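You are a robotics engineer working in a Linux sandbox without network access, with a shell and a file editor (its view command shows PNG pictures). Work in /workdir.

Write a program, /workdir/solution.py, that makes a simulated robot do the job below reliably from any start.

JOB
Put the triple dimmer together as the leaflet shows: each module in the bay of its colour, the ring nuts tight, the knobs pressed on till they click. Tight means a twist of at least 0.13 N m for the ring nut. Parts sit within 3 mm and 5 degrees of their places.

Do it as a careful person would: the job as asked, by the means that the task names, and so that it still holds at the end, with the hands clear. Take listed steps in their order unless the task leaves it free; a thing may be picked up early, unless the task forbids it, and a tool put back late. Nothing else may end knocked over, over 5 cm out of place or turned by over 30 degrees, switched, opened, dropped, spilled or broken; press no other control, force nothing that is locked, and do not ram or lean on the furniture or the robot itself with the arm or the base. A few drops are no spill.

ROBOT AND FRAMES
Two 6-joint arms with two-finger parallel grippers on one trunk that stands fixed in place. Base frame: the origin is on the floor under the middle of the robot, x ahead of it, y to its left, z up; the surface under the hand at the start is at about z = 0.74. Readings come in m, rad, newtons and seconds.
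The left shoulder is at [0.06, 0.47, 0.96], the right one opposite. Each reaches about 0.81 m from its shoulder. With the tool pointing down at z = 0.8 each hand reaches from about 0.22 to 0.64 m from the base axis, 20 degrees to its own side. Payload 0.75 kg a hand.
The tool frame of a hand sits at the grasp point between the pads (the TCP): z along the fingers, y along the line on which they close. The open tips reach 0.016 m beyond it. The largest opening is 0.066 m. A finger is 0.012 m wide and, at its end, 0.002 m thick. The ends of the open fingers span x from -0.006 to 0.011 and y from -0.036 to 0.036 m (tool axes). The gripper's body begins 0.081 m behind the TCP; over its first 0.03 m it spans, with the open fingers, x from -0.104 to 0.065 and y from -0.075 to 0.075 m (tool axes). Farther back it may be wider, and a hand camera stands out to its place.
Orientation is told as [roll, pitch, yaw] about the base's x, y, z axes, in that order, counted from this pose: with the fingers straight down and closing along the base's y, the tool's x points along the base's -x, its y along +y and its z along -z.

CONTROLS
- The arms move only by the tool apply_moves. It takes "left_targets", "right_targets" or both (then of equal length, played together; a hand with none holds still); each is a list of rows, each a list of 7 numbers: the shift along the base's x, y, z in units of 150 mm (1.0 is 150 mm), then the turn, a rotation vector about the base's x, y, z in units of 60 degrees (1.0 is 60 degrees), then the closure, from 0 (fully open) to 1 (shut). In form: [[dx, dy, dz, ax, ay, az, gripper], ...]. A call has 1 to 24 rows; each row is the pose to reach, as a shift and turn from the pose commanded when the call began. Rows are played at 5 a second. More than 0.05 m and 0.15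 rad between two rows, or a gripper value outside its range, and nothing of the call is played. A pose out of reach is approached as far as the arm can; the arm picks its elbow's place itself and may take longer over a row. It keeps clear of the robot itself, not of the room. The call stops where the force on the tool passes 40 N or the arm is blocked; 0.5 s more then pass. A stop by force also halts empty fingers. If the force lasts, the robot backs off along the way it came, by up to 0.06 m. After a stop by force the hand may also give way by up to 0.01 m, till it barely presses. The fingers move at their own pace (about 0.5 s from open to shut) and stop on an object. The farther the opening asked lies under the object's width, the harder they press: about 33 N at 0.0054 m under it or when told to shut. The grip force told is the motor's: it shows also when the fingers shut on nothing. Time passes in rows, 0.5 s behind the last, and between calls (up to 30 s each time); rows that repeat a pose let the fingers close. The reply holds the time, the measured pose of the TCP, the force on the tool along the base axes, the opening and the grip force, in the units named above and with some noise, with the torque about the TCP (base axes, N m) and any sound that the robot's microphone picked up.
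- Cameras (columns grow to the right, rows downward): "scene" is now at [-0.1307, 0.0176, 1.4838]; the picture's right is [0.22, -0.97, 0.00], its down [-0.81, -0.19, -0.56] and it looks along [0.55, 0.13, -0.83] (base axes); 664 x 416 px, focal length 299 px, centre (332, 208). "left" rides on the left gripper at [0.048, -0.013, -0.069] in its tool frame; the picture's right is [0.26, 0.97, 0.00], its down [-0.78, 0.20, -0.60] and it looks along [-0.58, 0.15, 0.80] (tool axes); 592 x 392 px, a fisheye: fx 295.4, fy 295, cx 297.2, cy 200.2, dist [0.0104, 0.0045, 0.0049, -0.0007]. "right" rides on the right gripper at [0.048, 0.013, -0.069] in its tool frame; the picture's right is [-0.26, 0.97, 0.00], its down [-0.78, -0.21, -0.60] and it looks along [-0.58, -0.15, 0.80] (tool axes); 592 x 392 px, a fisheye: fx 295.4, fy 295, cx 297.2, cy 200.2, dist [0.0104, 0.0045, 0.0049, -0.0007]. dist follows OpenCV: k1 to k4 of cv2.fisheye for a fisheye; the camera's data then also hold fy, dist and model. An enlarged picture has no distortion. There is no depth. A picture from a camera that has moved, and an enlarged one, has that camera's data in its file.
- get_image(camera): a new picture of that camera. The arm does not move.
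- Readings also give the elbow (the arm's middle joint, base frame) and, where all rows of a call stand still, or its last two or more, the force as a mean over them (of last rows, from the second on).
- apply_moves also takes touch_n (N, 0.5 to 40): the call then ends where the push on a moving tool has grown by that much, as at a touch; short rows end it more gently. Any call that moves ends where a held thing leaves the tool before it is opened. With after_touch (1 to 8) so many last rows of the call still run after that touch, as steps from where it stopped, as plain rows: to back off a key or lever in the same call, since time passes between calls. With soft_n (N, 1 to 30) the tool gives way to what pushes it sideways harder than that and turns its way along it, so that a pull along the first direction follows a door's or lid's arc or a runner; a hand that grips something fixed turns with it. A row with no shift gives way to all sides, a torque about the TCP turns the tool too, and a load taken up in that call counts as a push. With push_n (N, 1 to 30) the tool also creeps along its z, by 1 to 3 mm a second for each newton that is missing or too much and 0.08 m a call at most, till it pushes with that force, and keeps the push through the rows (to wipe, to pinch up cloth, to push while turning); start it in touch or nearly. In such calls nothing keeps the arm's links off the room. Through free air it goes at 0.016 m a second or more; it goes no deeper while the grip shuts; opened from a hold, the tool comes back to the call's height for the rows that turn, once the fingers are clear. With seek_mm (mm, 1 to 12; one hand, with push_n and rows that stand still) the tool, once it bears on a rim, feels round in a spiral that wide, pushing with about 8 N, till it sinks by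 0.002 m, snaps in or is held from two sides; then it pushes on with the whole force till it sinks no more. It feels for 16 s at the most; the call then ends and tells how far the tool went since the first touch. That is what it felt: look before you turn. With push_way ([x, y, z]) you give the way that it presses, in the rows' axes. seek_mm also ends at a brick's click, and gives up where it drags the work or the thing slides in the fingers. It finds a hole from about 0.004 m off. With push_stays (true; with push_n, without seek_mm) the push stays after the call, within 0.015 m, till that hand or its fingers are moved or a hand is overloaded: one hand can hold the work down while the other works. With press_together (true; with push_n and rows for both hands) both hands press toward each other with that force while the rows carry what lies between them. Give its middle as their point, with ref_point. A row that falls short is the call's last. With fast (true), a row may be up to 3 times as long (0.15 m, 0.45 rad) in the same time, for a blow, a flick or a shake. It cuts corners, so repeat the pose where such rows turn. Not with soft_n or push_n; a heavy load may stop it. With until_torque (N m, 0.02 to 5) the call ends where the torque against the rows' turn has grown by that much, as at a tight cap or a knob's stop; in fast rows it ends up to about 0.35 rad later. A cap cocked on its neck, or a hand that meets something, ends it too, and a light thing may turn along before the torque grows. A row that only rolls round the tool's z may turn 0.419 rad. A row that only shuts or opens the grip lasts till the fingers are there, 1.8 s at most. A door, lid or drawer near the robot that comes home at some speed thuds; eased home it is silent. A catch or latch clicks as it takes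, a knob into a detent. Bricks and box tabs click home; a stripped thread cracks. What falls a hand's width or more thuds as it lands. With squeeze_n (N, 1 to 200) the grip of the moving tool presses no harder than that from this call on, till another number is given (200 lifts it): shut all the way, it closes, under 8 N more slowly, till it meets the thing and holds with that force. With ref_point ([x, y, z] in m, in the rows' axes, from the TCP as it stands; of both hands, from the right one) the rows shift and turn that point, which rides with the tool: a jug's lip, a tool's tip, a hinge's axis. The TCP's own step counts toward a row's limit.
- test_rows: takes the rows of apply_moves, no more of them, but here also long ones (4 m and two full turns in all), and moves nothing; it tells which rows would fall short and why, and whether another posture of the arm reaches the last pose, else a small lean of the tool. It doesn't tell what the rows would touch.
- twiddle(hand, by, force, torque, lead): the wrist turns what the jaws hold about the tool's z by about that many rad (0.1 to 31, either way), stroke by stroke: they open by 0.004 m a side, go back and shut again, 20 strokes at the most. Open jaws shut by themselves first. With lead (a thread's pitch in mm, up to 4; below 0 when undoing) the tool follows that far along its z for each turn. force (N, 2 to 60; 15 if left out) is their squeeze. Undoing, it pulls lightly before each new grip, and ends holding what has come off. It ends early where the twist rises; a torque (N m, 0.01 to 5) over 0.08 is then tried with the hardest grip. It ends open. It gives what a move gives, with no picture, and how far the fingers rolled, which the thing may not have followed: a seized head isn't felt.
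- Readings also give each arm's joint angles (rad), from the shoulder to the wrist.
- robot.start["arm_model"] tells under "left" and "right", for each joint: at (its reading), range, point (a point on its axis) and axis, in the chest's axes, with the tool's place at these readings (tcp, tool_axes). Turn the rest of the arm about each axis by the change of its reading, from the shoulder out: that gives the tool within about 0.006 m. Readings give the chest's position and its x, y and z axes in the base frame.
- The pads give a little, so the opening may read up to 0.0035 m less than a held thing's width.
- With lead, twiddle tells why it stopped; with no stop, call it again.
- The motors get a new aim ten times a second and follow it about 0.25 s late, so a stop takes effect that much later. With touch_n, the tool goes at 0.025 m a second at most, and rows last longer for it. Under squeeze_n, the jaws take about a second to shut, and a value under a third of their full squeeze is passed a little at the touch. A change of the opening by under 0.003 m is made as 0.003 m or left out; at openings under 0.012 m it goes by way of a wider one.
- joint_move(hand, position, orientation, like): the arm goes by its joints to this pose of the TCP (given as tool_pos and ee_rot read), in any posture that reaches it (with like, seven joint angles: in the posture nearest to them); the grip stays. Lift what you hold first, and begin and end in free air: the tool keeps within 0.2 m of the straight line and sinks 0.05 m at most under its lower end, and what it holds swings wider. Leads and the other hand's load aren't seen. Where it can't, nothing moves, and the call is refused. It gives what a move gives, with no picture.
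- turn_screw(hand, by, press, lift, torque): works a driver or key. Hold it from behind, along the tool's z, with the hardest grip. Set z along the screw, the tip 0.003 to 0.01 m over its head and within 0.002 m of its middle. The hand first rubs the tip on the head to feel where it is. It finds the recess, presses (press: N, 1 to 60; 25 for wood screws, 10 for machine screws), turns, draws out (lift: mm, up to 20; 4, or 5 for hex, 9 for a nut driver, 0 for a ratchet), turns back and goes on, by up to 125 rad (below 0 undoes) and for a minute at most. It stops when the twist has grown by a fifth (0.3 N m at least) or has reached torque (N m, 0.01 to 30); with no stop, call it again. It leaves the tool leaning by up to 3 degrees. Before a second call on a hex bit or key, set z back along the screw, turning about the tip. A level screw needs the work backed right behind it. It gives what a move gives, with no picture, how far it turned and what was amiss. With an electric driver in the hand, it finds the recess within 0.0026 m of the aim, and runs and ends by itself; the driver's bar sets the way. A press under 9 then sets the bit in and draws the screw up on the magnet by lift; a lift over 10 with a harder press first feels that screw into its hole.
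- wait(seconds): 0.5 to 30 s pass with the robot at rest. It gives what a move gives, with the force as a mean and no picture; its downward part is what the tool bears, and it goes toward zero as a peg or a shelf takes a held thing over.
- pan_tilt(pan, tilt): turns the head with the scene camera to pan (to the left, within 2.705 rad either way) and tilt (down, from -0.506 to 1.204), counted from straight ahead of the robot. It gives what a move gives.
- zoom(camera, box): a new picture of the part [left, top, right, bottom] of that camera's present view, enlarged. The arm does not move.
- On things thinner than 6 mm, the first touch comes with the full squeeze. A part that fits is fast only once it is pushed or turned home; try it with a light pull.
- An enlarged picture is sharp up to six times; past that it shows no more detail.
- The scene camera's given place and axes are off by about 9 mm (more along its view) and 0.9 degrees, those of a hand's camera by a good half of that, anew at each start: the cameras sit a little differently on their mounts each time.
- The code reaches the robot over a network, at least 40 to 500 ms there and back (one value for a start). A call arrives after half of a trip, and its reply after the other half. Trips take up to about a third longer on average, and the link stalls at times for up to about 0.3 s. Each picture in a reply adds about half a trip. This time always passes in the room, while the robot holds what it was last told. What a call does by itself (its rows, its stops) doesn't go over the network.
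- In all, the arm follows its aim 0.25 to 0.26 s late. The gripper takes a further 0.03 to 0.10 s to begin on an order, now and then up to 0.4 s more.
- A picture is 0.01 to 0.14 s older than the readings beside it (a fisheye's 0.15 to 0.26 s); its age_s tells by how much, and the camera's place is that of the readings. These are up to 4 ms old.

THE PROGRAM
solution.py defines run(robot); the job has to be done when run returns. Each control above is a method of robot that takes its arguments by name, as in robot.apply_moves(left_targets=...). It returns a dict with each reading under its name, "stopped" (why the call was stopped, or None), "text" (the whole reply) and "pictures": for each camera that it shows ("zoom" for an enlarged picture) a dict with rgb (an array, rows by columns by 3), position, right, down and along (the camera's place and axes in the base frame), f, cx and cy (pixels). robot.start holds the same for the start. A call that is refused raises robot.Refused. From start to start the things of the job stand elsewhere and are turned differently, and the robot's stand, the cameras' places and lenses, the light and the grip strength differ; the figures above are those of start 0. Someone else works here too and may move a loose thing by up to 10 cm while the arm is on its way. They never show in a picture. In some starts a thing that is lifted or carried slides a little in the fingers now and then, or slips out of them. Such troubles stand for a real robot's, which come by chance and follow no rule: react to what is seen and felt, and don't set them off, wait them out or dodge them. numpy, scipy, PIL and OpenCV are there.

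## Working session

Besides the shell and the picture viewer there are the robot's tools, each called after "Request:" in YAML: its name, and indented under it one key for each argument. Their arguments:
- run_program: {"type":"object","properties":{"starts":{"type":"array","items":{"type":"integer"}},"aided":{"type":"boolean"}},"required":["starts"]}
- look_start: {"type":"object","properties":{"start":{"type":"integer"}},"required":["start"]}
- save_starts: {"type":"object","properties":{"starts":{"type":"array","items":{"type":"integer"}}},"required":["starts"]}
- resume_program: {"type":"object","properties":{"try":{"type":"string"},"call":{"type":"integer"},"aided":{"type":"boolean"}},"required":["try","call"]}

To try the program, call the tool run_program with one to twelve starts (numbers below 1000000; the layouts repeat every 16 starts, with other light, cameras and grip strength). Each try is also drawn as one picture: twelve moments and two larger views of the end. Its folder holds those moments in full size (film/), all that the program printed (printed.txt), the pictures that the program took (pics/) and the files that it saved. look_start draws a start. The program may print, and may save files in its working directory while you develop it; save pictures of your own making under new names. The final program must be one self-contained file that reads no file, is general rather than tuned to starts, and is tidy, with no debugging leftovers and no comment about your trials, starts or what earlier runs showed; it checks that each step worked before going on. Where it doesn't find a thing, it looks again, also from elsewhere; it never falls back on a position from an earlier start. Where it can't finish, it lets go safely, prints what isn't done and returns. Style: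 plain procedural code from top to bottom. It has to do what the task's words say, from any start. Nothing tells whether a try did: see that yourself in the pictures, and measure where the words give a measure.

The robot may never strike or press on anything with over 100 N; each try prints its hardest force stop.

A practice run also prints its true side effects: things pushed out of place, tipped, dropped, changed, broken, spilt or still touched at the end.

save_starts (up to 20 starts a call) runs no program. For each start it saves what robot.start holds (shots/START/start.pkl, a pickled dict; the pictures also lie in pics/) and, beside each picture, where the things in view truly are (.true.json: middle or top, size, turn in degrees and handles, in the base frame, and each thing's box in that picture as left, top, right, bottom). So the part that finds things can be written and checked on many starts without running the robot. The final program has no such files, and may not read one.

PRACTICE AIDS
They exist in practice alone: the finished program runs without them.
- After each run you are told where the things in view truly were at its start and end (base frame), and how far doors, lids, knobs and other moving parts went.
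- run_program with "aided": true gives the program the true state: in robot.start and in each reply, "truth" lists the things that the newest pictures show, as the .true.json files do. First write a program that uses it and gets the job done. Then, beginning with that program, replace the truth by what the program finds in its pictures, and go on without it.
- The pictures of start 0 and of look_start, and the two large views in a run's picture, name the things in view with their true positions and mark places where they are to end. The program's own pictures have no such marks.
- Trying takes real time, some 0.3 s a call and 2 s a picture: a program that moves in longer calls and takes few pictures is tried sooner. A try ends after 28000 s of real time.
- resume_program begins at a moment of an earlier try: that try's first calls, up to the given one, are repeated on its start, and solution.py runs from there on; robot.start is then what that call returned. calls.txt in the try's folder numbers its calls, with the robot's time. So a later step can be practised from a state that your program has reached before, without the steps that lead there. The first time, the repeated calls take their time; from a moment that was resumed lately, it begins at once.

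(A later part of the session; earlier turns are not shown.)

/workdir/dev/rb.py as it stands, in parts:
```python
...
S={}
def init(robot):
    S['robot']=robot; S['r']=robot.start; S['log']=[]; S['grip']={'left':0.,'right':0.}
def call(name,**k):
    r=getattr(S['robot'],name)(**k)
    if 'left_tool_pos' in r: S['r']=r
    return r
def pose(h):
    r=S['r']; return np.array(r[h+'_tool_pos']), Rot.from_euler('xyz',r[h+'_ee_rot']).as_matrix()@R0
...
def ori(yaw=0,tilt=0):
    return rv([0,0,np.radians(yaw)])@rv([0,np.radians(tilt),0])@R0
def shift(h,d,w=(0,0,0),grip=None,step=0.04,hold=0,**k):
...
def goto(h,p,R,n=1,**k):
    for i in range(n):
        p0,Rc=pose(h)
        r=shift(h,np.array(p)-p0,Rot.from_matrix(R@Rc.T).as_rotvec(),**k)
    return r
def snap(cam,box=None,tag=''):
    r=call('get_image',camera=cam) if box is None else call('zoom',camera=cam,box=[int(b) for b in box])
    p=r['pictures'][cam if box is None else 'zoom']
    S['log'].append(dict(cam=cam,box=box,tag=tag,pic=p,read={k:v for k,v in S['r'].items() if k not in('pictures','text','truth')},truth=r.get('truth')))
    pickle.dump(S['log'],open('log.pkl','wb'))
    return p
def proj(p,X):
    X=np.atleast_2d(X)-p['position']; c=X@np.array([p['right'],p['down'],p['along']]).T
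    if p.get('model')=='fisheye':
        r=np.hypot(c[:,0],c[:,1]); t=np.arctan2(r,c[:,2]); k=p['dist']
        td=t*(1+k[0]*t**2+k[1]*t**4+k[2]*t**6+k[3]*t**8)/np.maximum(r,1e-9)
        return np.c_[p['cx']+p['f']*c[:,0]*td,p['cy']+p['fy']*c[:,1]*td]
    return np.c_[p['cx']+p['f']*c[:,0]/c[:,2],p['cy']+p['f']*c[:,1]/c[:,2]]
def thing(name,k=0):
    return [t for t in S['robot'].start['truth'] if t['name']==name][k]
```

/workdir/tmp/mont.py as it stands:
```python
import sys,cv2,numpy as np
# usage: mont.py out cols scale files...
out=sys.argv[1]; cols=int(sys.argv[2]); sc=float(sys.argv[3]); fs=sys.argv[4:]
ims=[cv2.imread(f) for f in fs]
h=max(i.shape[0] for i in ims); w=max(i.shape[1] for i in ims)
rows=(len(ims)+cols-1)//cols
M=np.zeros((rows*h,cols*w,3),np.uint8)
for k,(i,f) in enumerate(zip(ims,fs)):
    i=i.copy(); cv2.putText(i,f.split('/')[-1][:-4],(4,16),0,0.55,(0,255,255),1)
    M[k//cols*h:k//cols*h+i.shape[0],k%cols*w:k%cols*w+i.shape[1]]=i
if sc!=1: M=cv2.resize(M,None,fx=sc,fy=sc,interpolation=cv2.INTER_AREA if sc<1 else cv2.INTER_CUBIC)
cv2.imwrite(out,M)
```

View /workdir/tmp/m.png

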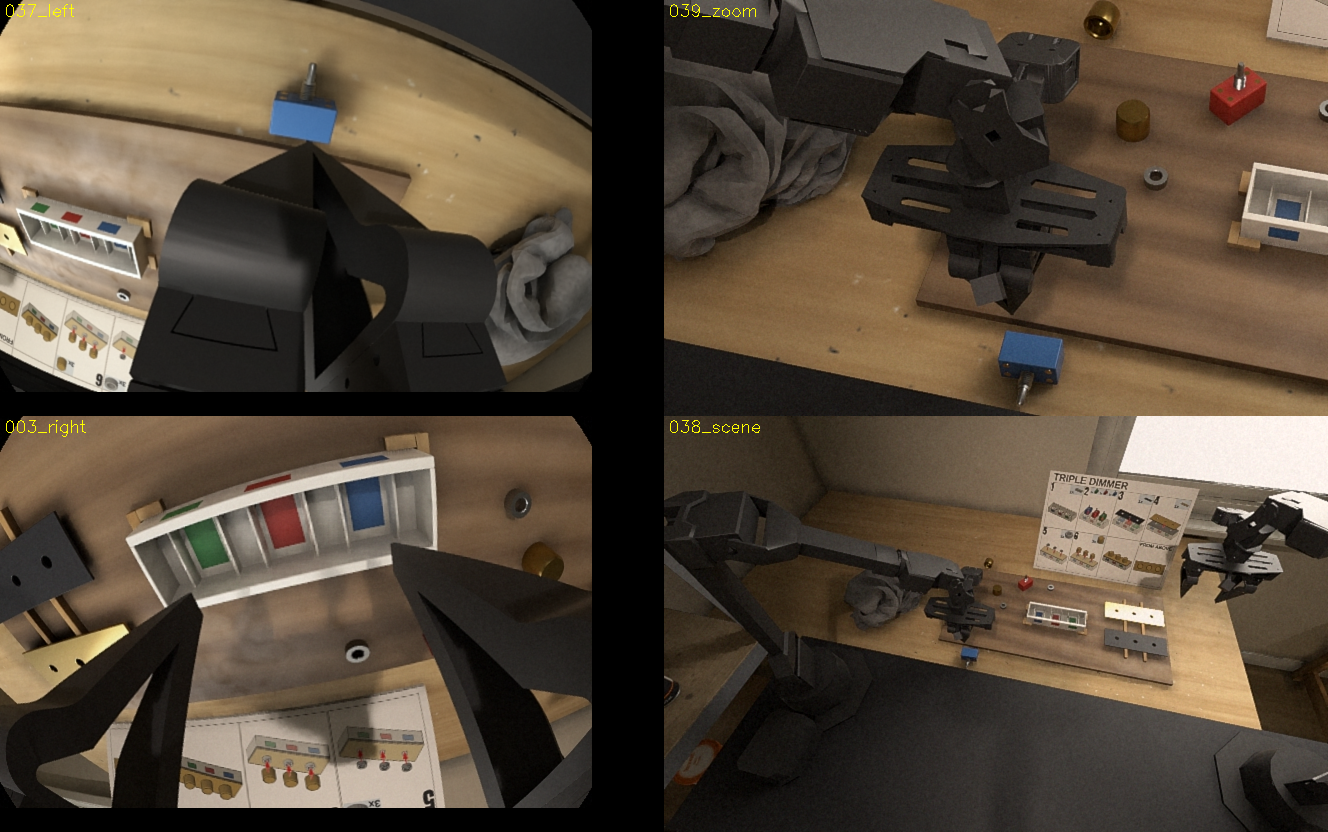

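```bash
cd /workdir; cat > solution.py <<'E'
import sys; sys.path.insert(0,'/workdir/dev')
from rb import *
def run(robot):
    init(robot)
    h='right'
    goto(h,[0.40,-0.08,0.86],ori(30,-5))
    p0,Ra=pose(h)
    def show(tag):
        p,R=pose(h); r=S['r']
        print(tag,np.round((p-p0)*1000,1),np.round(np.degrees(Rot.from_matrix(R@Ra.T).as_rotvec()),1),r[h+'_contact_force'],r[h+'_torque'],r['time_s'])
    t=time.time()
    show('start'); call('wait',seconds=1); show('wait')
    for ax in range(3):
        for sg,n in((1,5),(-1,8)):
            for i in range(n):
                d=np.zeros(3); d[ax]=sg*0.001; shift(h,d); show('ax%d %+d'%(ax,sg))
    print('real',time.time()-t)
    for i in range(3):
        shift(h,[0,0,0],[0,0.01,0]); show('pitch')
    for i in range(3):
        shift(h,[0,0,0],[0,0,0.01]); show('yaw')
    t=time.time()
    r=call('test_rows',right_targets=[[1.0,0,0,0,0,0,0]]); print(r['text'],time.time()-t)
    t=time.time()
    r=call('joint_move',hand='right',position=[0.4,-0.1,0.9],orientation=[0,0,2.0]); print(r['text'],time.time()-t)
    t=time.time()
    snap('right'); print(time.time()-t); t=time.time()
    snap('right',[100,50,300,250]); print(time.time()-t); t=time.time()
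    snap('right',[200,50,300,150]); print(time.time()-t); t=time.time()
    snap('scene'); print(time.time()-t)
E
```

```text
(no output)
```

Request:
run_program:
  starts: [0]

```text
start 0: the program ran to its end; ended at 44 s after 53 calls; force stops 0; side effects: none; picture: runs/004_start0/film.png
truly, at the start (base frame, m): blue dimmer module middle [0.246, 0.187, 0.753], turned 3.0 degrees; red dimmer module middle [0.543, 0.08, 0.778], turned -127.0 degrees; green dimmer module middle [0.498, 0.312, 0.773], turned -27.0 degrees; insulating shield middle [0.395, -0.255, 0.762], turned -90.0 degrees; brass face plate middle [0.495, -0.255, 0.762], turned -90.0 degrees; ring nut middle [0.551, -0.001, 0.756], turned -134.0 degrees; ring nut middle [0.445, 0.132, 0.756], turned -15.0 degrees; ring nut middle [0.575, 0.283, 0.756], turned -86.0 degrees; brass knob middle [0.497, 0.163, 0.764], turned -170.0 degrees; brass knob middle [0.622, 0.22, 0.754], turned -90.0 degrees; brass knob middle [0.369, 0.254, 0.764], turned -150.0 degrees; dimmer housing middle [0.43, -0.03, 0.767], turned -90.0 degrees; dimmer board middle [0.44, -0.03, 0.75], turned -90.0 degrees; grey t-shirt middle [0.403, 0.498, 0.781], its own corners (two of the hem, then the upper outer ends) [[0.534, 0.497, 0.743], [0.387, 0.474, 0.742], [0.5, 0.602, 0.741], [0.488, 0.431, 0.741]], the middle of its top edge [0.273, 0.523, 0.747], 13% lying open; leaflet middle [0.732, -0.145, 0.873], turned -92.0 degrees
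truly, at the end (base frame, m): blue dimmer module middle [0.246, 0.187, 0.753], turned 3.0 degrees; red dimmer module middle [0.543, 0.08, 0.778], turned -127.0 degrees; green dimmer module middle [0.498, 0.312, 0.773], turned -27.0 degrees; insulating shield middle [0.395, -0.255, 0.762], turned -90.0 degrees; brass face plate middle [0.495, -0.255, 0.762], turned -90.0 degrees; ring nut middle [0.551, -0.001, 0.756], turned -134.0 degrees; ring nut middle [0.445, 0.132, 0.756], turned -15.0 degrees; ring nut middle [0.575, 0.283, 0.756], turned -86.0 degrees; brass knob middle [0.497, 0.163, 0.764], turned -170.0 degrees; brass knob middle [0.622, 0.22, 0.754], turned -90.0 degrees; brass knob middle [0.369, 0.254, 0.764], turned -150.0 degrees; dimmer housing middle [0.43, -0.03, 0.767], turned -90.0 degrees; dimmer board middle [0.44, -0.03, 0.75], turned -90.0 degrees; leaflet middle [0.732, -0.145, 0.873], turned -92.0 degrees; grey t-shirt middle [0.403, 0.498, 0.781], its own corners (two of the hem, then the upper outer ends) [[0.534, 0.497, 0.743], [0.387, 0.474, 0.742], [0.5, 0.602, 0.741], [0.488, 0.431, 0.741]], the middle of its top edge [0.273, 0.523, 0.747], 13% lying open
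.11, -0.08, 0.0] 27.5
ax2 +1 [ -7.1  -5.2 -13.6] [-1.3  1.2  0.5] [2.5, 2.4, -3.1] [0.09, -0.09, 0.03] 28.3
ax2 +1 [ -7.1  -5.2 -13.4] [-1.3  1.2  0.5] [1.7, 2.9, -3.5] [0.07, -0.11, 0.02] 29.2
ax2 -1 [ -7.   -5.1 -13.1] [-1.2  1.3  0.5] [2.1, 2.3, -3.0] [0.09, -0.1, -0.05] 30.0
ax2 -1 [ -7.   -5.2 -12.6] [-1.1  1.2  0.5] [2.2, 2.7, -2.8] [0.07, -0.07, 0.0] 30.8
ax2 -1 [ -6.9  -5.1 -12.4] [-1.1  1.2  0.5] [2.4, 2.3, -2.3] [-0.08, 0.02, -0.01] 31.6
ax2 -1 [ -6.5  -4.5 -12.1] [-1.1  1.   0.5] [3.3, 2.7, -2.0] [-0.09, 0.05, -0.01] 32.5
ax2 -1 [ -6.3  -4.3 -11.9] [-0.9  1.   0.5] [1.7, 2.5, -0.6] [-0.08, 0.09, -0.02] 33.3
ax2 -1 [ -5.6  -3.9 -11.9] [-0.8  0.9  0.5] [2.8, 2.7, -0.3] [-0.08, 0.09, 0.03] 34.1
ax2 -1 [ -5.4  -3.7 -11.9] [-0.7  0.9  0.6] [1.2, 2.0, -0.5] [-0.08, 0.06, 0.03] 35.0
ax2 -1 [ -5.4  -3.7 -11.8] [-0.7  0.9  0.6] [1.1, 2.2, -0.4] [-0.1, 0.06, 0.02] 35.8
real 33.47504758834839
pitch [ -5.2  -4.  -11.8] [-0.6  0.9  0.5] [1.6, 1.0, 0.3] [0.03, -0.1, 0.0] 36.6
pitch [ -5.9  -6.2 -11.7] [-0.8  1.7  0.5] [-2.6, -2.7, -1.0] [0.07, -0.13, 0.02] 37.5
pitch [-4.8 -4.7 -6.9] [-0.7  2.   0.6] [-4.0, -4.5, -0.1] [0.08, -0.1, 0.02] 38.3
yaw [-4.9 -3.9 -6.9] [-0.5  2.   1.2] [0.6, -0.2, 1.9] [-0.12, 0.04, 0.0] 39.1
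yaw [-3.7 -4.  -6.7] [-0.2  1.9  1.7] [2.6, 2.2, 1.2] [-0.17, 0.05, 0.03] 40.0
yaw [-4.  -4.6 -6.9] [-0.4  2.   1.8] [1.4, 1.6, 1.0] [-0.06, 0.11, -0.05] 40.9
right hand would fall short: row 1 (row 1: joint 2 at its end (1 is at the shoulder); short by 0.013 m and 0.0 rad; no clear posture reaches the last pose from here; it does with the tool turned by [0.506, -0.122, 0.017] rad about the base axes) 0.21514463424682617
time_s: 42.9
left_tool_pos: [0.3333, 0.2526, 1.0599]
left_ee_rot: [0.005, 0.012, 0.0]
left_contact_force: [0.9, -1.0, -0.2]
left_torque: [0.04, -0.02, 0.02]
left_grip_width: 0.0659
left_gripper_force: 0.1
left_joint angles: [0.67, -0.026, 0.0, 1.602, 0.003, 1.578, 0.67]
left_elbow: [0.101, 0.438, 1.2611]
right_tool_pos: [0.3948, -0.1032, 0.8792]
right_ee_rot: [0.042, 0.018, 1.997]
right_contact_force: [-0.3, 1.0, -2.4]
right_torque: [0.1, -0.05, -0.02]
right_grip_width: 0.0659
right_gripper_force: 0.1
right_joint angles: [0.831, 0.609, 0.0, 1.278, 0.0, 1.3, -1.166]
right_elbow: [0.209, -0.307, 1.1721]
chest position: [0.0001, 0.0001, 0.9601]
chest axes: [[1.0, 0.0, 0.0], [0.0, 1.0, 0.0], [0.0, 0.0, 1.0]]
head pan, tilt: [0.227, 0.977] 1.4889922142028809
1.749152660369873
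1.4371764659881592
1.489091157913208
0.7612602710723877
```

```bash
cd /workdir; cat $(ls -d runs/* | tail -1)/printed.txt | head -75
```

```text
start [0. 0. 0.] [0. 0. 0.] [0.0, 0.4, 2.5] [-0.04, 0.11, -0.03] 1.6
wait [ 0.2  0.4 -1.6] [-0.   0.   0.4] [0.2, 0.6, 2.7] [-0.14, 0.06, 0.02] 3.3
ax0 +1 [ 0.  -0.1 -2.3] [-0.1  0.1  0.5] [-2.8, -2.2, 0.0] [0.04, -0.12, 0.02] 4.1
ax0 +1 [-0.2 -0.4 -3.5] [-0.2  0.3  0.5] [-3.9, -3.3, 0.9] [0.0, -0.13, 0.05] 5.0
ax0 +1 [ 0.6 -1.2 -4.5] [-0.3  0.3  0.5] [-2.9, -3.5, -0.2] [-0.02, -0.07, 0.03] 5.8
ax0 +1 [ 0.7 -1.2 -5.3] [-0.3  0.3  0.5] [-3.3, -5.5, 1.1] [0.01, -0.08, 0.01] 6.6
ax0 +1 [ 3.7 -1.7 -4.5] [-0.3  0.2  0.6] [-3.9, -4.6, 0.6] [0.04, -0.11, 0.03] 7.5
ax0 -1 [ 3.8 -1.6 -4.5] [-0.3  0.2  0.6] [-0.9, -1.7, 0.9] [-0.03, -0.03, -0.03] 8.3
ax0 -1 [ 3.8 -1.7 -4.6] [-0.3  0.2  0.6] [0.1, 1.9, 0.7] [-0.06, 0.05, 0.0] 9.1
ax0 -1 [ 3.7 -1.7 -4.8] [-0.3  0.2  0.6] [2.0, 1.8, 0.9] [-0.08, 0.09, 0.03] 9.9
ax0 -1 [ 0.3 -1.7 -6.9] [-0.4  0.5  0.5] [2.0, 3.6, 1.1] [-0.11, 0.09, 0.01] 10.8
ax0 -1 [-0.3 -2.1 -7.9] [-0.5  0.6  0.5] [3.1, 3.1, 0.5] [-0.13, 0.09, -0.01] 11.6
ax0 -1 [-1.8 -1.3 -8.6] [-0.5  0.6  0.5] [2.7, 3.8, 0.8] [-0.11, 0.1, 0.01] 12.4
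ax0 -1 [-1.9 -1.4 -8.7] [-0.5  0.6  0.5] [3.9, 2.9, 0.5] [-0.12, 0.08, 0.03] 13.3
ax0 -1 [-3.3 -1.1 -9.4] [-0.7  0.7  0.5] [3.5, 4.2, 0.1] [-0.11, 0.05, 0.01] 14.1
ax1 +1 [-3.4 -1.1 -9.4] [-0.7  0.8  0.5] [3.1, 4.3, -1.0] [-0.09, 0.05, 0.04] 15.0
ax1 +1 [-3.4 -1.1 -9.4] [-0.7  0.8  0.5] [0.9, 1.5, -0.2] [0.02, -0.01, 0.03] 15.8
ax1 +1 [-4.2 -0.5 -9.4] [-0.7  0.7  0.5] [0.5, -0.1, -0.3] [0.07, -0.06, -0.02] 16.6
ax1 +1 [-4.4 -0.2 -9.3] [-0.7  0.7  0.5] [-2.3, -3.2, -0.7] [0.03, -0.05, 0.06] 17.5
ax1 +1 [-4.6  0.1 -8.7] [-0.7  0.7  0.5] [-2.5, -2.2, -1.6] [0.1, -0.11, 0.0] 18.3
ax1 -1 [-4.6  0.5 -8.4] [-0.7  0.7  0.5] [-0.2, -0.3, -1.6] [0.11, -0.08, 0.0] 19.1
ax1 -1 [-4.7  0.5 -8.4] [-0.7  0.7  0.5] [0.6, 1.8, -0.4] [-0.05, 0.05, 0.01] 20.0
ax1 -1 [-4.7  0.5 -8.4] [-0.7  0.7  0.5] [2.4, 2.0, -0.3] [-0.03, 0.05, 0.01] 20.8
ax1 -1 [-4.7  0.5 -8.4] [-0.7  0.7  0.5] [1.9, 4.4, -0.1] [-0.09, 0.05, 0.03] 21.6
ax1 -1 [ -5.8  -0.8 -10.5] [-0.7  0.8  0.6] [4.3, 4.2, -0.1] [-0.11, 0.07, -0.03] 22.5
ax1 -1 [ -6.2  -2.1 -12. ] [-1.   1.   0.5] [3.0, 4.6, -0.5] [-0.14, 0.11, 0.0] 23.3
ax1 -1 [ -5.7  -2.5 -12.1] [-0.8  0.9  0.5] [4.2, 5.0, 0.0] [-0.14, 0.09, -0.05] 24.2
ax1 -1 [ -6.5  -3.9 -13.8] [-1.   1.1  0.5] [4.3, 5.3, -1.2] [-0.1, 0.08, 0.01] 25.0
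ax2 +1 [ -6.7  -4.1 -14. ] [-1.1  1.   0.5] [4.4, 5.2, -0.7] [-0.11, 0.08, -0.02] 25.8
ax2 +1 [ -6.7  -4.2 -13.9] [-1.1  1.   0.5] [2.5, 5.0, -2.4] [0.05, -0.07, -0.03] 26.6
ax2 +1 [ -7.   -4.6 -13.9] [-1.1  1.1  0.5] [3.3, 4.6, -3.0] [0.11, -0.08, 0.0] 27.5
ax2 +1 [ -7.1  -5.2 -13.6] [-1.3  1.2  0.5] [2.5, 2.4, -3.1] [0.09, -0.09, 0.03] 28.3
ax2 +1 [ -7.1  -5.2 -13.4] [-1.3  1.2  0.5] [1.7, 2.9, -3.5] [0.07, -0.11, 0.02] 29.2
ax2 -1 [ -7.   -5.1 -13.1] [-1.2  1.3  0.5] [2.1, 2.3, -3.0] [0.09, -0.1, -0.05] 30.0
ax2 -1 [ -7.   -5.2 -12.6] [-1.1  1.2  0.5] [2.2, 2.7, -2.8] [0.07, -0.07, 0.0] 30.8
ax2 -1 [ -6.9  -5.1 -12.4] [-1.1  1.2  0.5] [2.4, 2.3, -2.3] [-0.08, 0.02, -0.01] 31.6
ax2 -1 [ -6.5  -4.5 -12.1] [-1.1  1.   0.5] [3.3, 2.7, -2.0] [-0.09, 0.05, -0.01] 32.5
ax2 -1 [ -6.3  -4.3 -11.9] [-0.9  1.   0.5] [1.7, 2.5, -0.6] [-0.08, 0.09, -0.02] 33.3
ax2 -1 [ -5.6  -3.9 -11.9] [-0.8  0.9  0.5] [2.8, 2.7, -0.3] [-0.08, 0.09, 0.03] 34.1
ax2 -1 [ -5.4  -3.7 -11.9] [-0.7  0.9  0.6] [1.2, 2.0, -0.5] [-0.08, 0.06, 0.03] 35.0
ax2 -1 [ -5.4  -3.7 -11.8] [-0.7  0.9  0.6] [1.1, 2.2, -0.4] [-0.1, 0.06, 0.02] 35.8
real 33.47504758834839
pitch [ -5.2  -4.  -11.8] [-0.6  0.9  0.5] [1.6, 1.0, 0.3] [0.03, -0.1, 0.0] 36.6
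pitch [ -5.9  -6.2 -11.7] [-0.8  1.7  0.5] [-2.6, -2.7, -1.0] [0.07, -0.13, 0.02] 37.5
pitch [-4.8 -4.7 -6.9] [-0.7  2.   0.6] [-4.0, -4.5, -0.1] [0.08, -0.1, 0.02] 38.3
yaw [-4.9 -3.9 -6.9] [-0.5  2.   1.2] [0.6, -0.2, 1.9] [-0.12, 0.04, 0.0] 39.1
yaw [-3.7 -4.  -6.7] [-0.2  1.9  1.7] [2.6, 2.2, 1.2] [-0.17, 0.05, 0.03] 40.0
yaw [-4.  -4.6 -6.9] [-0.4  2.   1.8] [1.4, 1.6, 1.0] [-0.06, 0.11, -0.05] 40.9
right hand would fall short: row 1 (row 1: joint 2 at its end (1 is at the shoulder); short by 0.013 m and 0.0 rad; no clear posture reaches the last pose from here; it does with the tool turned by [0.506, -0.122, 0.017] rad about the base axes) 0.21514463424682617
time_s: 42.9
left_tool_pos: [0.3333, 0.2526, 1.0599]
left_ee_rot: [0.005, 0.012, 0.0]
left_contact_force: [0.9, -1.0, -0.2]
left_torque: [0.04, -0.02, 0.02]
left_grip_width: 0.0659
left_gripper_force: 0.1
left_joint angles: [0.67, -0.026, 0.0, 1.602, 0.003, 1.578, 0.67]
left_elbow: [0.101, 0.438, 1.2611]
right_tool_pos: [0.3948, -0.1032, 0.8792]
right_ee_rot: [0.042, 0.018, 1.997]
right_contact_force: [-0.3, 1.0, -2.4]
right_torque: [0.1, -0.05, -0.02]
right_grip_width: 0.0659
right_gripper_force: 0.1
right_joint angles: [0.831, 0.609, 0.0, 1.278, 0.0, 1.3, -1.166]
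right_elbow: [0.209, -0.307, 1.1721]
chest position: [0.0001, 0.0001, 0.9601]
chest axes: [[1.0, 0.0, 0.0], [0.0, 1.0, 0.0], [0.0, 0.0, 1.0]]
head pan, tilt: [0.227, 0.977] 1.4889922142028809
1.749152660369873
1.4371764659881592
1.489091157913208
0.7612602710723877
```

```bash
cd /workdir; cat > dev/kin.py <<'E'
import numpy as np
from scipy.spatial.transform import Rotation as Rot
IDX=[0,1,3,4,5,6]
def rv(v): return Rot.from_rotvec(v).as_matrix()
def fk(m,q,chest=np.array([0,0,.96]),jac=False):
    R=np.eye(3); t=np.zeros(3); ax=[]; pt=[]
    for i,j in enumerate(IDX):
        a=np.array(m['axis'][j]); a=a/np.linalg.norm(a); p=np.array(m['point'][j])
        ax.append(R@a); pt.append(R@p+t+chest)
        Ri=rv(a*(q[i]-m['at'][j])); t=t+R@(p-Ri@p); R=R@Ri
    P=R@np.array(m['tcp'])+t+chest; Rt=R@Rot.from_matrix(np.array(m['tool_axes']).T).as_matrix()
    if jac: return P,Rt,np.array([np.r_[np.cross(a,P-p),a] for a,p in zip(ax,pt)]).T,np.array(pt)
    return P,Rt
def ik(m,P,R,q):
    q=np.array(q,float)
    for i in range(30):
        p,r,J,_=fk(m,q,jac=True); e=np.r_[P-p,Rot.from_matrix(R@r.T).as_rotvec()]
        if np.abs(e).max()<1e-6: break
        d=np.linalg.solve(J.T@J+1e-6*np.eye(6),J.T@e); q+=d*min(1,0.4/np.abs(d).max())
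    return q
E
cat > solution.py <<'E'
import sys; sys.path.insert(0,'/workdir/dev')
from rb import *
from kin import *
def run(robot):
    init(robot)
    h='right'; m=robot.start['arm_model'][h]
    C=[np.array([0.343,-0.0811,1.012]),pose(h)[1]]
    def show(tag):
        p,R=pose(h); r=S['r']; q=np.array(r[h+'_joint angles'])[IDX]
        qm=ik(m,p,R,q); qc=ik(m,C[0],C[1],q); J=fk(m,q,jac=True)[2]
        tau=J.T@np.r_[r[h+'_contact_force'],r[h+'_torque']]
        print('%-8s'%tag,'e',np.round((p-C[0])*1000,1),'dq',np.round((qm-qc)*1000,1),'tau',np.round(tau,2),r['time_s'])
    def sh(d,w=(0,0,0),**k):
        shift(h,d,w,**k); C[0]=C[0]+d; C[1]=rv(w)@C[1]
    show('start'); call('wait',seconds=3); show('wait')
    sh(np.array([0.057,0,-0.15])); show('down')
    for i in range(3): call('wait',seconds=1); show('wait')
    for i in range(4): sh(np.zeros(3)); show('zero')
    for i in range(2): sh(np.zeros(3),hold=5); show('zero5')
    for k in range(2):
        for d in ([0,0,.03],[0,0,-.03],[0,0,-.03],[0,0,.03],[.02,0,0],[-.02,0,0],[0,-.02,0],[0,.02,0]):
            sh(np.array(d),hold=3*k); show(str(d))
    for i in range(10):
        sh(np.array([0,0,0.002])); show('z+2')
    for i in range(12):
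        sh(np.array([0,0,-0.002])); show('z-2')
    for i in range(6):
        sh(np.array([0.001*(-1)**i,0,0])); show('x+-')
E
```

```text
(no output)
```

Request:
run_program:
  starts: [0]

```text
start 0: the program ran to its end; ended at 59 s after 55 calls; force stops 0; side effects: none; picture: runs/005_start0/film.png
truly, at the start (base frame, m): blue dimmer module middle [0.246, 0.187, 0.753], turned 3.0 degrees; red dimmer module middle [0.543, 0.08, 0.778], turned -127.0 degrees; green dimmer module middle [0.498, 0.312, 0.773], turned -27.0 degrees; insulating shield middle [0.395, -0.255, 0.762], turned -90.0 degrees; brass face plate middle [0.495, -0.255, 0.762], turned -90.0 degrees; ring nut middle [0.551, -0.001, 0.756], turned -134.0 degrees; ring nut middle [0.445, 0.132, 0.756], turned -15.0 degrees; ring nut middle [0.575, 0.283, 0.756], turned -86.0 degrees; brass knob middle [0.497, 0.163, 0.764], turned -170.0 degrees; brass knob middle [0.622, 0.22, 0.754], turned -90.0 degrees; brass knob middle [0.369, 0.254, 0.764], turned -150.0 degrees; dimmer housing middle [0.43, -0.03, 0.767], turned -90.0 degrees; dimmer board middle [0.44, -0.03, 0.75], turned -90.0 degrees; grey t-shirt middle [0.403, 0.498, 0.781], its own corners (two of the hem, then the upper outer ends) [[0.534, 0.497, 0.743], [0.387, 0.474, 0.742], [0.5, 0.602, 0.741], [0.488, 0.431, 0.741]], the middle of its top edge [0.273, 0.523, 0.747], 13% lying open; leaflet middle [0.732, -0.145, 0.873], turned -92.0 degrees
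truly, at the end (base frame, m): blue dimmer module middle [0.246, 0.187, 0.753], turned 3.0 degrees; red dimmer module middle [0.543, 0.08, 0.778], turned -127.0 degrees; green dimmer module middle [0.498, 0.312, 0.773], turned -27.0 degrees; insulating shield middle [0.395, -0.255, 0.762], turned -90.0 degrees; brass face plate middle [0.495, -0.255, 0.762], turned -90.0 degrees; ring nut middle [0.551, -0.001, 0.756], turned -134.0 degrees; ring nut middle [0.445, 0.132, 0.756], turned -15.0 degrees; ring nut middle [0.575, 0.283, 0.756], turned -86.0 degrees; brass knob middle [0.497, 0.163, 0.764], turned -170.0 degrees; brass knob middle [0.622, 0.22, 0.754], turned -90.0 degrees; brass knob middle [0.369, 0.254, 0.764], turned -150.0 degrees; dimmer housing middle [0.43, -0.03, 0.767], turned -90.0 degrees; dimmer board middle [0.44, -0.03, 0.75], turned -90.0 degrees; leaflet middle [0.732, -0.145, 0.873], turned -92.0 degrees; grey t-shirt middle [0.403, 0.498, 0.781], its own corners (two of the hem, then the upper outer ends) [[0.534, 0.497, 0.743], [0.387, 0.474, 0.742], [0.5, 0.602, 0.741], [0.488, 0.431, 0.741]], the middle of its top edge [0.273, 0.523, 0.747], 13% lying open
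dq [ -0.3  -8.   30.5   4.7 -17.1  -2.7] tau [ 0.05  1.27  1.59 -0.02  0.63  0.02] 41.5
z+2      e [-3.4 -3.  -5.1] dq [ -0.4  -5.4  27.7   4.1 -14.7  -2.6] tau [-0.    1.05  1.25 -0.    0.47 -0.  ] 42.4
z+2      e [-3.6 -3.2 -6.9] dq [ -0.1  -3.   29.5   3.5 -16.8  -2.2] tau [ 0.06  0.83  0.72  0.04  0.11 -0.01] 43.2
z+2      e [-3.7 -3.3 -7.4] dq [  0.1  -1.5  28.5   3.  -15.2  -1.8] tau [-0.1   0.87  1.07 -0.1   0.4  -0.02] 44.0
z-2      e [-3.5 -3.  -5.1] dq [ -0.3  -3.7  24.6   4.3 -10.5  -2.6] tau [-0.3   0.58  0.82 -0.08  0.41  0.05] 44.9
z-2      e [-3.3 -2.7 -3. ] dq [-0.5 -6.2 21.8  4.9 -7.3 -2.9] tau [ 0.35  0.47  0.44  0.07  0.22 -0.04] 45.7
z-2      e [-2.4 -1.8 -0.8] dq [-0.2 -7.6 16.5  3.9 -5.6 -2.3] tau [-0.54  0.11  0.26 -0.22  0.23 -0.02] 46.5
z-2      e [-1.6 -0.9  1. ] dq [-0.7 -9.3 13.4  5.  -6.4 -4. ] tau [-0.07 -0.77 -0.63 -0.02 -0.07  0.03] 47.4
z-2      e [-1.3 -0.5  2.9] dq [ -0.5 -13.8  14.8   4.6  -9.   -2.7] tau [ 0.08 -0.99 -1.01  0.03 -0.3  -0.01] 48.2
z-2      e [-1.1 -0.6  3.6] dq [ -0.3 -15.4  15.2   3.1  -9.2  -2.1] tau [ 0.32 -0.48 -0.61  0.1  -0.2   0.02] 49.1
z-2      e [-1.6 -0.7  3.8] dq [  0.3 -17.1  17.6   3.1  -9.9  -1.5] tau [ 0.68 -0.83 -0.95  0.24 -0.31  0.01] 49.9
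z-2      e [-1.  -0.7  5.4] dq [ -1.  -19.7  16.7   4.4  -9.3  -3.3] tau [-0.03 -0.98 -0.72 -0.04 -0.06  0.  ] 50.7
z-2      e [-1.1 -1.3  6. ] dq [ -1.7 -22.3  19.3   4.4  -9.3  -3.9] tau [ 0.41 -0.94 -0.86  0.16 -0.19  0.04] 51.6
z-2      e [-1.2 -1.4  6. ] dq [ -1.7 -19.8  14.8   4.6  -3.1  -4.1] tau [ 0.02 -0.67  0.2   0.01  0.58  0.01] 52.4
z-2      e [-1.3 -1.4  5.3] dq [ -1.5 -21.3  20.    4.5  -9.6  -3.9] tau [-0.01 -1.   -0.71 -0.02 -0.06 -0.02] 53.2
z-2      e [-1.  -1.1  7. ] dq [ -1.5 -24.9  20.6   4.2 -10.9  -3.8] tau [ 0.33 -1.6  -1.04  0.09 -0.04  0.  ] 54.1
x+-      e [-1.9 -1.1  6.6] dq [ -0.3 -24.5  21.4   4.4  -9.2  -2.6] tau [ 0.32 -0.8  -0.6   0.09 -0.03 -0.02] 54.9
x+-      e [-1.  -1.2  6.3] dq [ -1.7 -22.3  18.4   4.4  -8.4  -4. ] tau [-0.41 -1.53 -0.91 -0.13  0.02  0.03] 55.7
x+-      e [-2.3 -1.7  4.6] dq [ -0.5 -23.7  26.9   4.5 -14.1  -2.8] tau [0.64 0.08 1.17 0.21 0.92 0.  ] 56.6
x+-      e [-1.3 -1.7  4.5] dq [ -1.9 -21.1  22.6   4.5 -12.4  -4.3] tau [ 0.02 -0.66 -0.21 -0.01  0.21 -0.01] 57.4
x+-      e [-2.3 -1.7  4.4] dq [ -0.5 -23.4  27.1   4.5 -14.6  -2.8] tau [-0.17 -0.32  0.32 -0.1   0.48 -0.02] 58.3
x+-      e [-1.2 -1.6  4.1] dq [ -1.9 -20.2  22.2   4.5 -13.   -2.3] tau [-0.05 -0.92 -1.03 -0.04 -0.34 -0.03] 59.1
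```

```bash
cd /workdir; cat $(ls -d runs/* | tail -1)/printed.txt | head -42
```

```text
start    e [0. 0. 0.] dq [0. 0. 0. 0. 0. 0.] tau [ 0.48  0.12  0.12  0.18  0.03 -0.02] 0.0
wait     e [ 0.1  0.2 -0.1] dq [-0.4 -0.4  1.   1.2 -2.2  0.6] tau [ 0.14 -0.53 -0.4   0.05 -0.02  0.03] 3.6
down     e [ 0.  -1.6  5.3] dq [ -3.1 -18.6  15.2   3.   -7.4  -2. ] tau [ 0.04 -1.17 -0.66 -0.    0.04 -0.01] 5.2
wait     e [-0.1 -2.   4.8] dq [ -3.5 -19.4  18.3   3.   -9.7  -2.4] tau [ 0.21 -0.93 -0.35  0.02  0.21 -0.01] 6.9
wait     e [-0.2 -2.1  4.5] dq [ -3.5 -19.5  19.6   3.  -10.9  -2.4] tau [ 0.29 -0.62 -0.29 -0.    0.14 -0.04] 8.5
wait     e [-0.3 -2.   4.1] dq [ -2.7 -17.9  18.1   1.6  -9.5  -1.1] tau [-0.24 -0.62 -0.04 -0.16  0.32 -0.02] 10.2
zero     e [-0.3 -2.1  3.9] dq [ -3.1 -17.5  18.    2.4  -9.2  -1.8] tau [-0.54 -1.07 -0.42 -0.25  0.22 -0.03] 11.0
zero     e [-0.3 -2.1  3.8] dq [ -3.1 -17.3  18.1   2.4  -9.4  -1.8] tau [-0.08 -0.85 -0.38 -0.04  0.15  0.01] 11.8
zero     e [-0.4 -2.1  3.6] dq [ -3.  -17.3  18.8   2.4 -10.1  -1.7] tau [-0.34 -0.01  0.25 -0.18  0.28 -0.03] 12.7
zero     e [-0.4 -2.2  3.5] dq [ -3.1 -17.5  19.5   2.4 -10.6  -1.8] tau [ 0.01 -0.67 -0.1   0.02  0.26  0.02] 13.5
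zero5    e [-0.4 -2.2  3.2] dq [ -3.1 -17.1  19.9   2.4 -11.4  -1.8] tau [ 0.1  -0.2   0.17  0.04  0.27  0.04] 15.3
zero5    e [-0.3 -2.3  2.9] dq [ -3.4 -16.8  20.3   2.4 -12.2  -2.1] tau [ 0.21 -0.6  -0.05  0.06  0.28  0.01] 17.2
[0, 0, 0.03] e [ -3.2  -5.4 -13. ] dq [ -3.6   6.3  33.9   3.5 -18.5  -2.7] tau [-0.32  1.49  0.33 -0.13 -0.5  -0.  ] 18.0
[0, 0, -0.03] e [-0.4 -2.   5.2] dq [ -3.6 -21.6  21.    4.4 -11.6  -2.9] tau [ 0.02 -1.18 -0.66 -0.08  0.04 -0.02] 18.9
[0, 0, -0.03] e [-1.6 -1.8  6.6] dq [ -1.  -27.3  27.    2.9 -13.3  -1. ] tau [ 0.22 -0.84 -0.81  0.03 -0.2  -0.02] 19.7
[0, 0, 0.03] e [ -5.5  -6.  -13.4] dq [ -1.    3.6  41.2   3.7 -23.1  -1.5] tau [-0.01  1.    0.25 -0.02 -0.32 -0.02] 20.5
[0.02, 0, 0] e [-4.9 -2.9  2. ] dq [  1.8 -28.5  45.4   3.5 -23.4   4.9] tau [0.06 0.69 2.17 0.02 1.46 0.  ] 21.4
[-0.02, 0, 0] e [ -3.3  -2.1 -10.1] dq [ 0.7 11.3 15.3  4.  -9.8 -3.8] tau [-0.18 -0.28 -2.82 -0.11 -2.13  0.01] 22.3
[0, -0.02, 0] e [-3.  -1.1 -9.6] dq [ 1.2 14.1  9.1  4.6 -7.1  2.4] tau [-0.33  0.12 -2.02 -0.13 -1.57  0.  ] 23.1
[0, 0.02, 0] e [-3.2 -3.2  1.2] dq [ -0.6 -22.5  36.7   3.2 -20.7  -4.6] tau [ 0.    0.39  1.62 -0.1   1.05 -0.05] 24.0
[0, 0, 0.03] e [ -2.8  -3.1 -11.9] dq [ -1.4  11.   21.6   4.  -13.1  -5.6] tau [-0.    0.93 -0.21 -0.01 -0.67  0.01] 25.4
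[0, 0, -0.03] e [-1.4 -1.3  5.4] dq [ -0.9 -22.8  22.4   3.6 -12.6  -5. ] tau [-0.28 -0.99 -0.66 -0.16 -0.03 -0.04] 26.8
[0, 0, -0.03] e [-1.3 -0.7  5.9] dq [ -0.  -22.7  21.1   2.9 -12.   -4. ] tau [ 0.12 -0.95 -0.61  0.02  0.03  0.  ] 28.4
[0, 0, 0.03] e [ -5.1  -6.1 -11.8] dq [ -1.7   2.1  38.2   3.6 -18.6  -4.1] tau [ 0.08  1.19  0.25 -0.01 -0.43 -0.02] 29.8
[0.02, 0, 0] e [-4.1 -4.5  4.7] dq [ -1.3 -34.   46.    3.4 -18.6  -0.2] tau [-0.31  0.42  2.03 -0.19  1.44 -0.01] 31.3
[-0.02, 0, 0] e [-3.6 -4.8 -8.4] dq [ -2.    0.6  28.8   3.1 -13.3  -6.2] tau [-0.48 -0.31 -2.19 -0.18 -1.57 -0.02] 32.7
[0, -0.02, 0] e [-4.7 -3.3 -6.7] dq [ 0.8  0.9 22.7  4.5 -7.4  1. ] tau [ 0.17  0.2  -1.96  0.06 -1.55  0.01] 34.2
[0, 0.02, 0] e [-3.4 -2.8  3.5] dq [  0.2 -24.7  32.6   3.2 -14.4  -3.8] tau [ 0.32 -0.09  1.45  0.06  1.15 -0.06] 35.6
z+2      e [-3.6 -2.9  1.5] dq [  0.3 -21.   32.9   3.4 -15.6  -3.7] tau [-0.09  0.13  1.62 -0.06  1.18 -0.01] 36.5
z+2      e [-4.1 -3.3 -0.4] dq [  0.5 -19.   35.9   3.6 -17.8  -3.6] tau [-0.02  0.8   1.85 -0.02  1.07 -0.02] 37.3
z+2      e [-3.2 -2.4 -0.3] dq [  0.4 -16.7  31.2   3.4 -18.3  -3.6] tau [0.17 0.48 1.66 0.04 1.07 0.  ] 38.1
z+2      e [-3.4 -2.7 -1.8] dq [ -0.1 -13.7  31.2   4.4 -17.7  -4.4] tau [ 0.02  0.27  1.24 -0.    0.79  0.  ] 39.0
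z+2      e [-3.6 -2.9 -3.7] dq [  0.2 -12.1  34.8   3.7 -22.2  -3.9] tau [-0.32  0.52  0.96 -0.17  0.45 -0.04] 39.8
z+2      e [-3.2 -2.6 -2.9] dq [ -0.1  -9.3  26.9   3.9 -14.3  -2.2] tau [ 0.53  0.43  1.21  0.18  0.71 -0.02] 40.7
z+2      e [-3.6 -3.  -4.6] dq [ -0.3  -8.   30.5   4.7 -17.1  -2.7] tau [ 0.05  1.27  1.59 -0.02  0.63  0.02] 41.5
z+2      e [-3.4 -3.  -5.1] dq [ -0.4  -5.4  27.7   4.1 -14.7  -2.6] tau [-0.    1.05  1.25 -0.    0.47 -0.  ] 42.4
z+2      e [-3.6 -3.2 -6.9] dq [ -0.1  -3.   29.5   3.5 -16.8  -2.2] tau [ 0.06  0.83  0.72  0.04  0.11 -0.01] 43.2
z+2      e [-3.7 -3.3 -7.4] dq [  0.1  -1.5  28.5   3.  -15.2  -1.8] tau [-0.1   0.87  1.07 -0.1   0.4  -0.02] 44.0
z-2      e [-3.5 -3.  -5.1] dq [ -0.3  -3.7  24.6   4.3 -10.5  -2.6] tau [-0.3   0.58  0.82 -0.08  0.41  0.05] 44.9
z-2      e [-3.3 -2.7 -3. ] dq [-0.5 -6.2 21.8  4.9 -7.3 -2.9] tau [ 0.35  0.47  0.44  0.07  0.22 -0.04] 45.7
z-2      e [-2.4 -1.8 -0.8] dq [-0.2 -7.6 16.5  3.9 -5.6 -2.3] tau [-0.54  0.11  0.26 -0.22  0.23 -0.02] 46.5
z-2      e [-1.6 -0.9  1. ] dq [-0.7 -9.3 13.4  5.  -6.4 -4. ] tau [-0.07 -0.77 -0.63 -0.02 -0.07  0.03] 47.4
```

```bash
cd /workdir; cat > solution.py <<'E'
import sys; sys.path.insert(0,'/workdir/dev')
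from rb import *
from kin import *
def run(robot):
    init(robot)
    H=np.array(thing('dimmer housing')['centre'])
    rng=np.random.default_rng(1)
    park={'left':[0.25,0.40,1.0],'right':[0.25,-0.40,1.0]}
    for h in park: goto(h,park[h],ori(0))
    for h,sg in (('left',1),('right',-1)):
        m=robot.start['arm_model'][h]; sh=np.array([0.06,0.47*sg,0.96]); n=0
        goto(h,[0.35,sg*0.1,0.9],ori(0))
        while n<22:
            az=rng.uniform(-np.pi,np.pi); t=np.radians(rng.uniform(0,35)); yaw=rng.uniform(-110,110)-sg*20
            R=rv(np.array([np.cos(az),np.sin(az),0])*t)@ori(yaw)
            P=H+[rng.uniform(-.13,.06),rng.uniform(-.12,.12)+sg*.03,rng.uniform(.07,.17)]
            w=P-0.2*R[:,2]
            if np.linalg.norm(w-sh)>0.58: continue
            cam=P+R@[0.048,-0.013*sg,-0.069]; al=R@[-0.58,0.15*sg,0.8]; d=H-cam; d/=np.linalg.norm(d)
            dn=R@[-0.78,0.2*sg,-0.6]
            if d@al<0.80 or d@dn>-0.2 or d@dn<-0.45: continue
            q=ik(m,P,R,np.array(S['r'][h+'_joint angles'])[IDX])
            if abs(q[3])>1.0 or abs(q[5])>2.7 or q[1]>1.15 or abs(q[4])>2.1 or q[4]<0.4: continue
            goto(h,P,R,hold=2); n+=1
            snap(h,tag='cal')
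        goto(h,[0.35,sg*0.1,0.92],ori(0)); goto(h,park[h],ori(0))
    p=snap('scene'); u=proj(p,H)[0]
    snap('scene',[u[0]-55,u[1]-35,u[0]+55,u[1]+35])
E
```

```text
(no output)
```

Request:
run_program:
  starts: [0,7]
  aided: true

```text
start 0: the program ran to its end; ended at 150 s after 99 calls; force stops 0; side effects: none; picture: runs/006_start0/film.png
truly, at the start (base frame, m): blue dimmer module middle [0.246, 0.187, 0.753], turned 3.0 degrees; red dimmer module middle [0.543, 0.08, 0.778], turned -127.0 degrees; green dimmer module middle [0.498, 0.312, 0.773], turned -27.0 degrees; insulating shield middle [0.395, -0.255, 0.762], turned -90.0 degrees; brass face plate middle [0.495, -0.255, 0.762], turned -90.0 degrees; ring nut middle [0.551, -0.001, 0.756], turned -134.0 degrees; ring nut middle [0.445, 0.132, 0.756], turned -15.0 degrees; ring nut middle [0.575, 0.283, 0.756], turned -86.0 degrees; brass knob middle [0.497, 0.163, 0.764], turned -170.0 degrees; brass knob middle [0.622, 0.22, 0.754], turned -90.0 degrees; brass knob middle [0.369, 0.254, 0.764], turned -150.0 degrees; dimmer housing middle [0.43, -0.03, 0.767], turned -90.0 degrees; dimmer board middle [0.44, -0.03, 0.75], turned -90.0 degrees; grey t-shirt middle [0.403, 0.498, 0.781], its own corners (two of the hem, then the upper outer ends) [[0.534, 0.497, 0.743], [0.387, 0.474, 0.742], [0.5, 0.602, 0.741], [0.488, 0.431, 0.741]], the middle of its top edge [0.273, 0.523, 0.747], 13% lying open; leaflet middle [0.732, -0.145, 0.873], turned -92.0 degrees
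truly, at the end (base frame, m): blue dimmer module middle [0.246, 0.187, 0.753], turned 3.0 degrees; red dimmer module middle [0.543, 0.08, 0.778], turned -127.0 degrees; green dimmer module middle [0.498, 0.312, 0.773], turned -27.0 degrees; insulating shield middle [0.395, -0.255, 0.762], turned -90.0 degrees; brass face plate middle [0.495, -0.255, 0.762], turned -90.0 degrees; ring nut middle [0.551, -0.001, 0.756], turned -134.0 degrees; ring nut middle [0.445, 0.132, 0.756], turned -15.0 degrees; ring nut middle [0.575, 0.283, 0.756], turned -86.0 degrees; brass knob middle [0.497, 0.163, 0.764], turned -170.0 degrees; brass knob middle [0.622, 0.22, 0.754], turned -90.0 degrees; brass knob middle [0.369, 0.254, 0.764], turned -150.0 degrees; grey t-shirt middle [0.403, 0.498, 0.781], its own corners (two of the hem, then the upper outer ends) [[0.534, 0.497, 0.743], [0.387, 0.474, 0.742], [0.5, 0.602, 0.741], [0.488, 0.431, 0.741]], the middle of its top edge [0.273, 0.523, 0.747], 13% lying open

start 7: the program ran to its end; ended at 181 s after 99 calls; force stops 0; side effects: none; picture: runs/006_start7/film.png
truly, at the start (base frame, m): blue dimmer module middle [0.505, 0.029, 0.778], turned 64.0 degrees; red dimmer module middle [0.421, 0.091, 0.778], turned -102.0 degrees; green dimmer module middle [0.313, 0.129, 0.778], turned 48.0 degrees; insulating shield middle [0.395, -0.255, 0.762], turned -90.0 degrees; brass face plate middle [0.495, -0.255, 0.762], turned -90.0 degrees; ring nut middle [0.367, 0.253, 0.756], turned -164.0 degrees; ring nut middle [0.327, 0.216, 0.756], turned 160.0 degrees; brass knob middle [0.508, 0.196, 0.764], turned 75.0 degrees; brass knob middle [0.517, -0.05, 0.764], turned -58.0 degrees; brass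 knob middle [0.56, 0.09, 0.764], turned -82.0 degrees; dimmer housing middle [0.43, -0.03, 0.767], turned -90.0 degrees; dimmer board middle [0.44, -0.03, 0.75], turned -90.0 degrees; grey t-shirt middle [0.403, 0.498, 0.781], its own corners (two of the hem, then the upper outer ends) [[0.534, 0.497, 0.743], [0.387, 0.474, 0.742], [0.5, 0.602, 0.741], [0.488, 0.431, 0.741]], the middle of its top edge [0.273, 0.523, 0.747], 13% lying open; leaflet middle [0.743, 0.072, 0.873], turned -79.0 degrees
truly, at the end (base frame, m): blue dimmer module middle [0.505, 0.029, 0.778], turned 64.0 degrees; red dimmer module middle [0.421, 0.091, 0.778], turned -102.0 degrees; green dimmer module middle [0.313, 0.129, 0.778], turned 48.0 degrees; insulating shield middle [0.395, -0.255, 0.762], turned -90.0 degrees; brass face plate middle [0.495, -0.255, 0.762], turned -90.0 degrees; ring nut middle [0.327, 0.216, 0.756], turned 160.0 degrees; ring nut middle [0.487, 0.075, 0.756], turned 108.0 degrees; brass knob middle [0.508, 0.196, 0.764], turned 75.0 degrees; brass knob middle [0.517, -0.05, 0.764], turned -58.0 degrees; brass knob middle [0.56, 0.09, 0.764], turned -82.0 degrees; grey t-shirt middle [0.403, 0.498, 0.781], its own corners (two of the hem, then the upper outer ends) [[0.534, 0.497, 0.743], [0.387, 0.474, 0.742], [0.5, 0.602, 0.741], [0.488, 0.431, 0.741]], the middle of its top edge [0.273, 0.523, 0.747], 13% lying open
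```

```bash
cd /workdir; ls runs/006_start0; python3 tmp/mont.py tmp/m.png 4 0.75 $(ls runs/006_start0/pics/*_left.png | sed -n '2,7p') $(ls runs/006_start0/pics/*_right.png | sed -n '2,7p'); python3 -c "
import cv2
a=cv2.imread('runs/003_start0/pics/004_zoom.png')[150:450,60:500]
cv2.imwrite('tmp/a.png',cv2.resize(a,None,fx=3,fy=3,interpolation=cv2.INTER_CUBIC))"
```

```text
calls.txt
film
film.png
log.pkl
pics
printed.txt
solution.py
```

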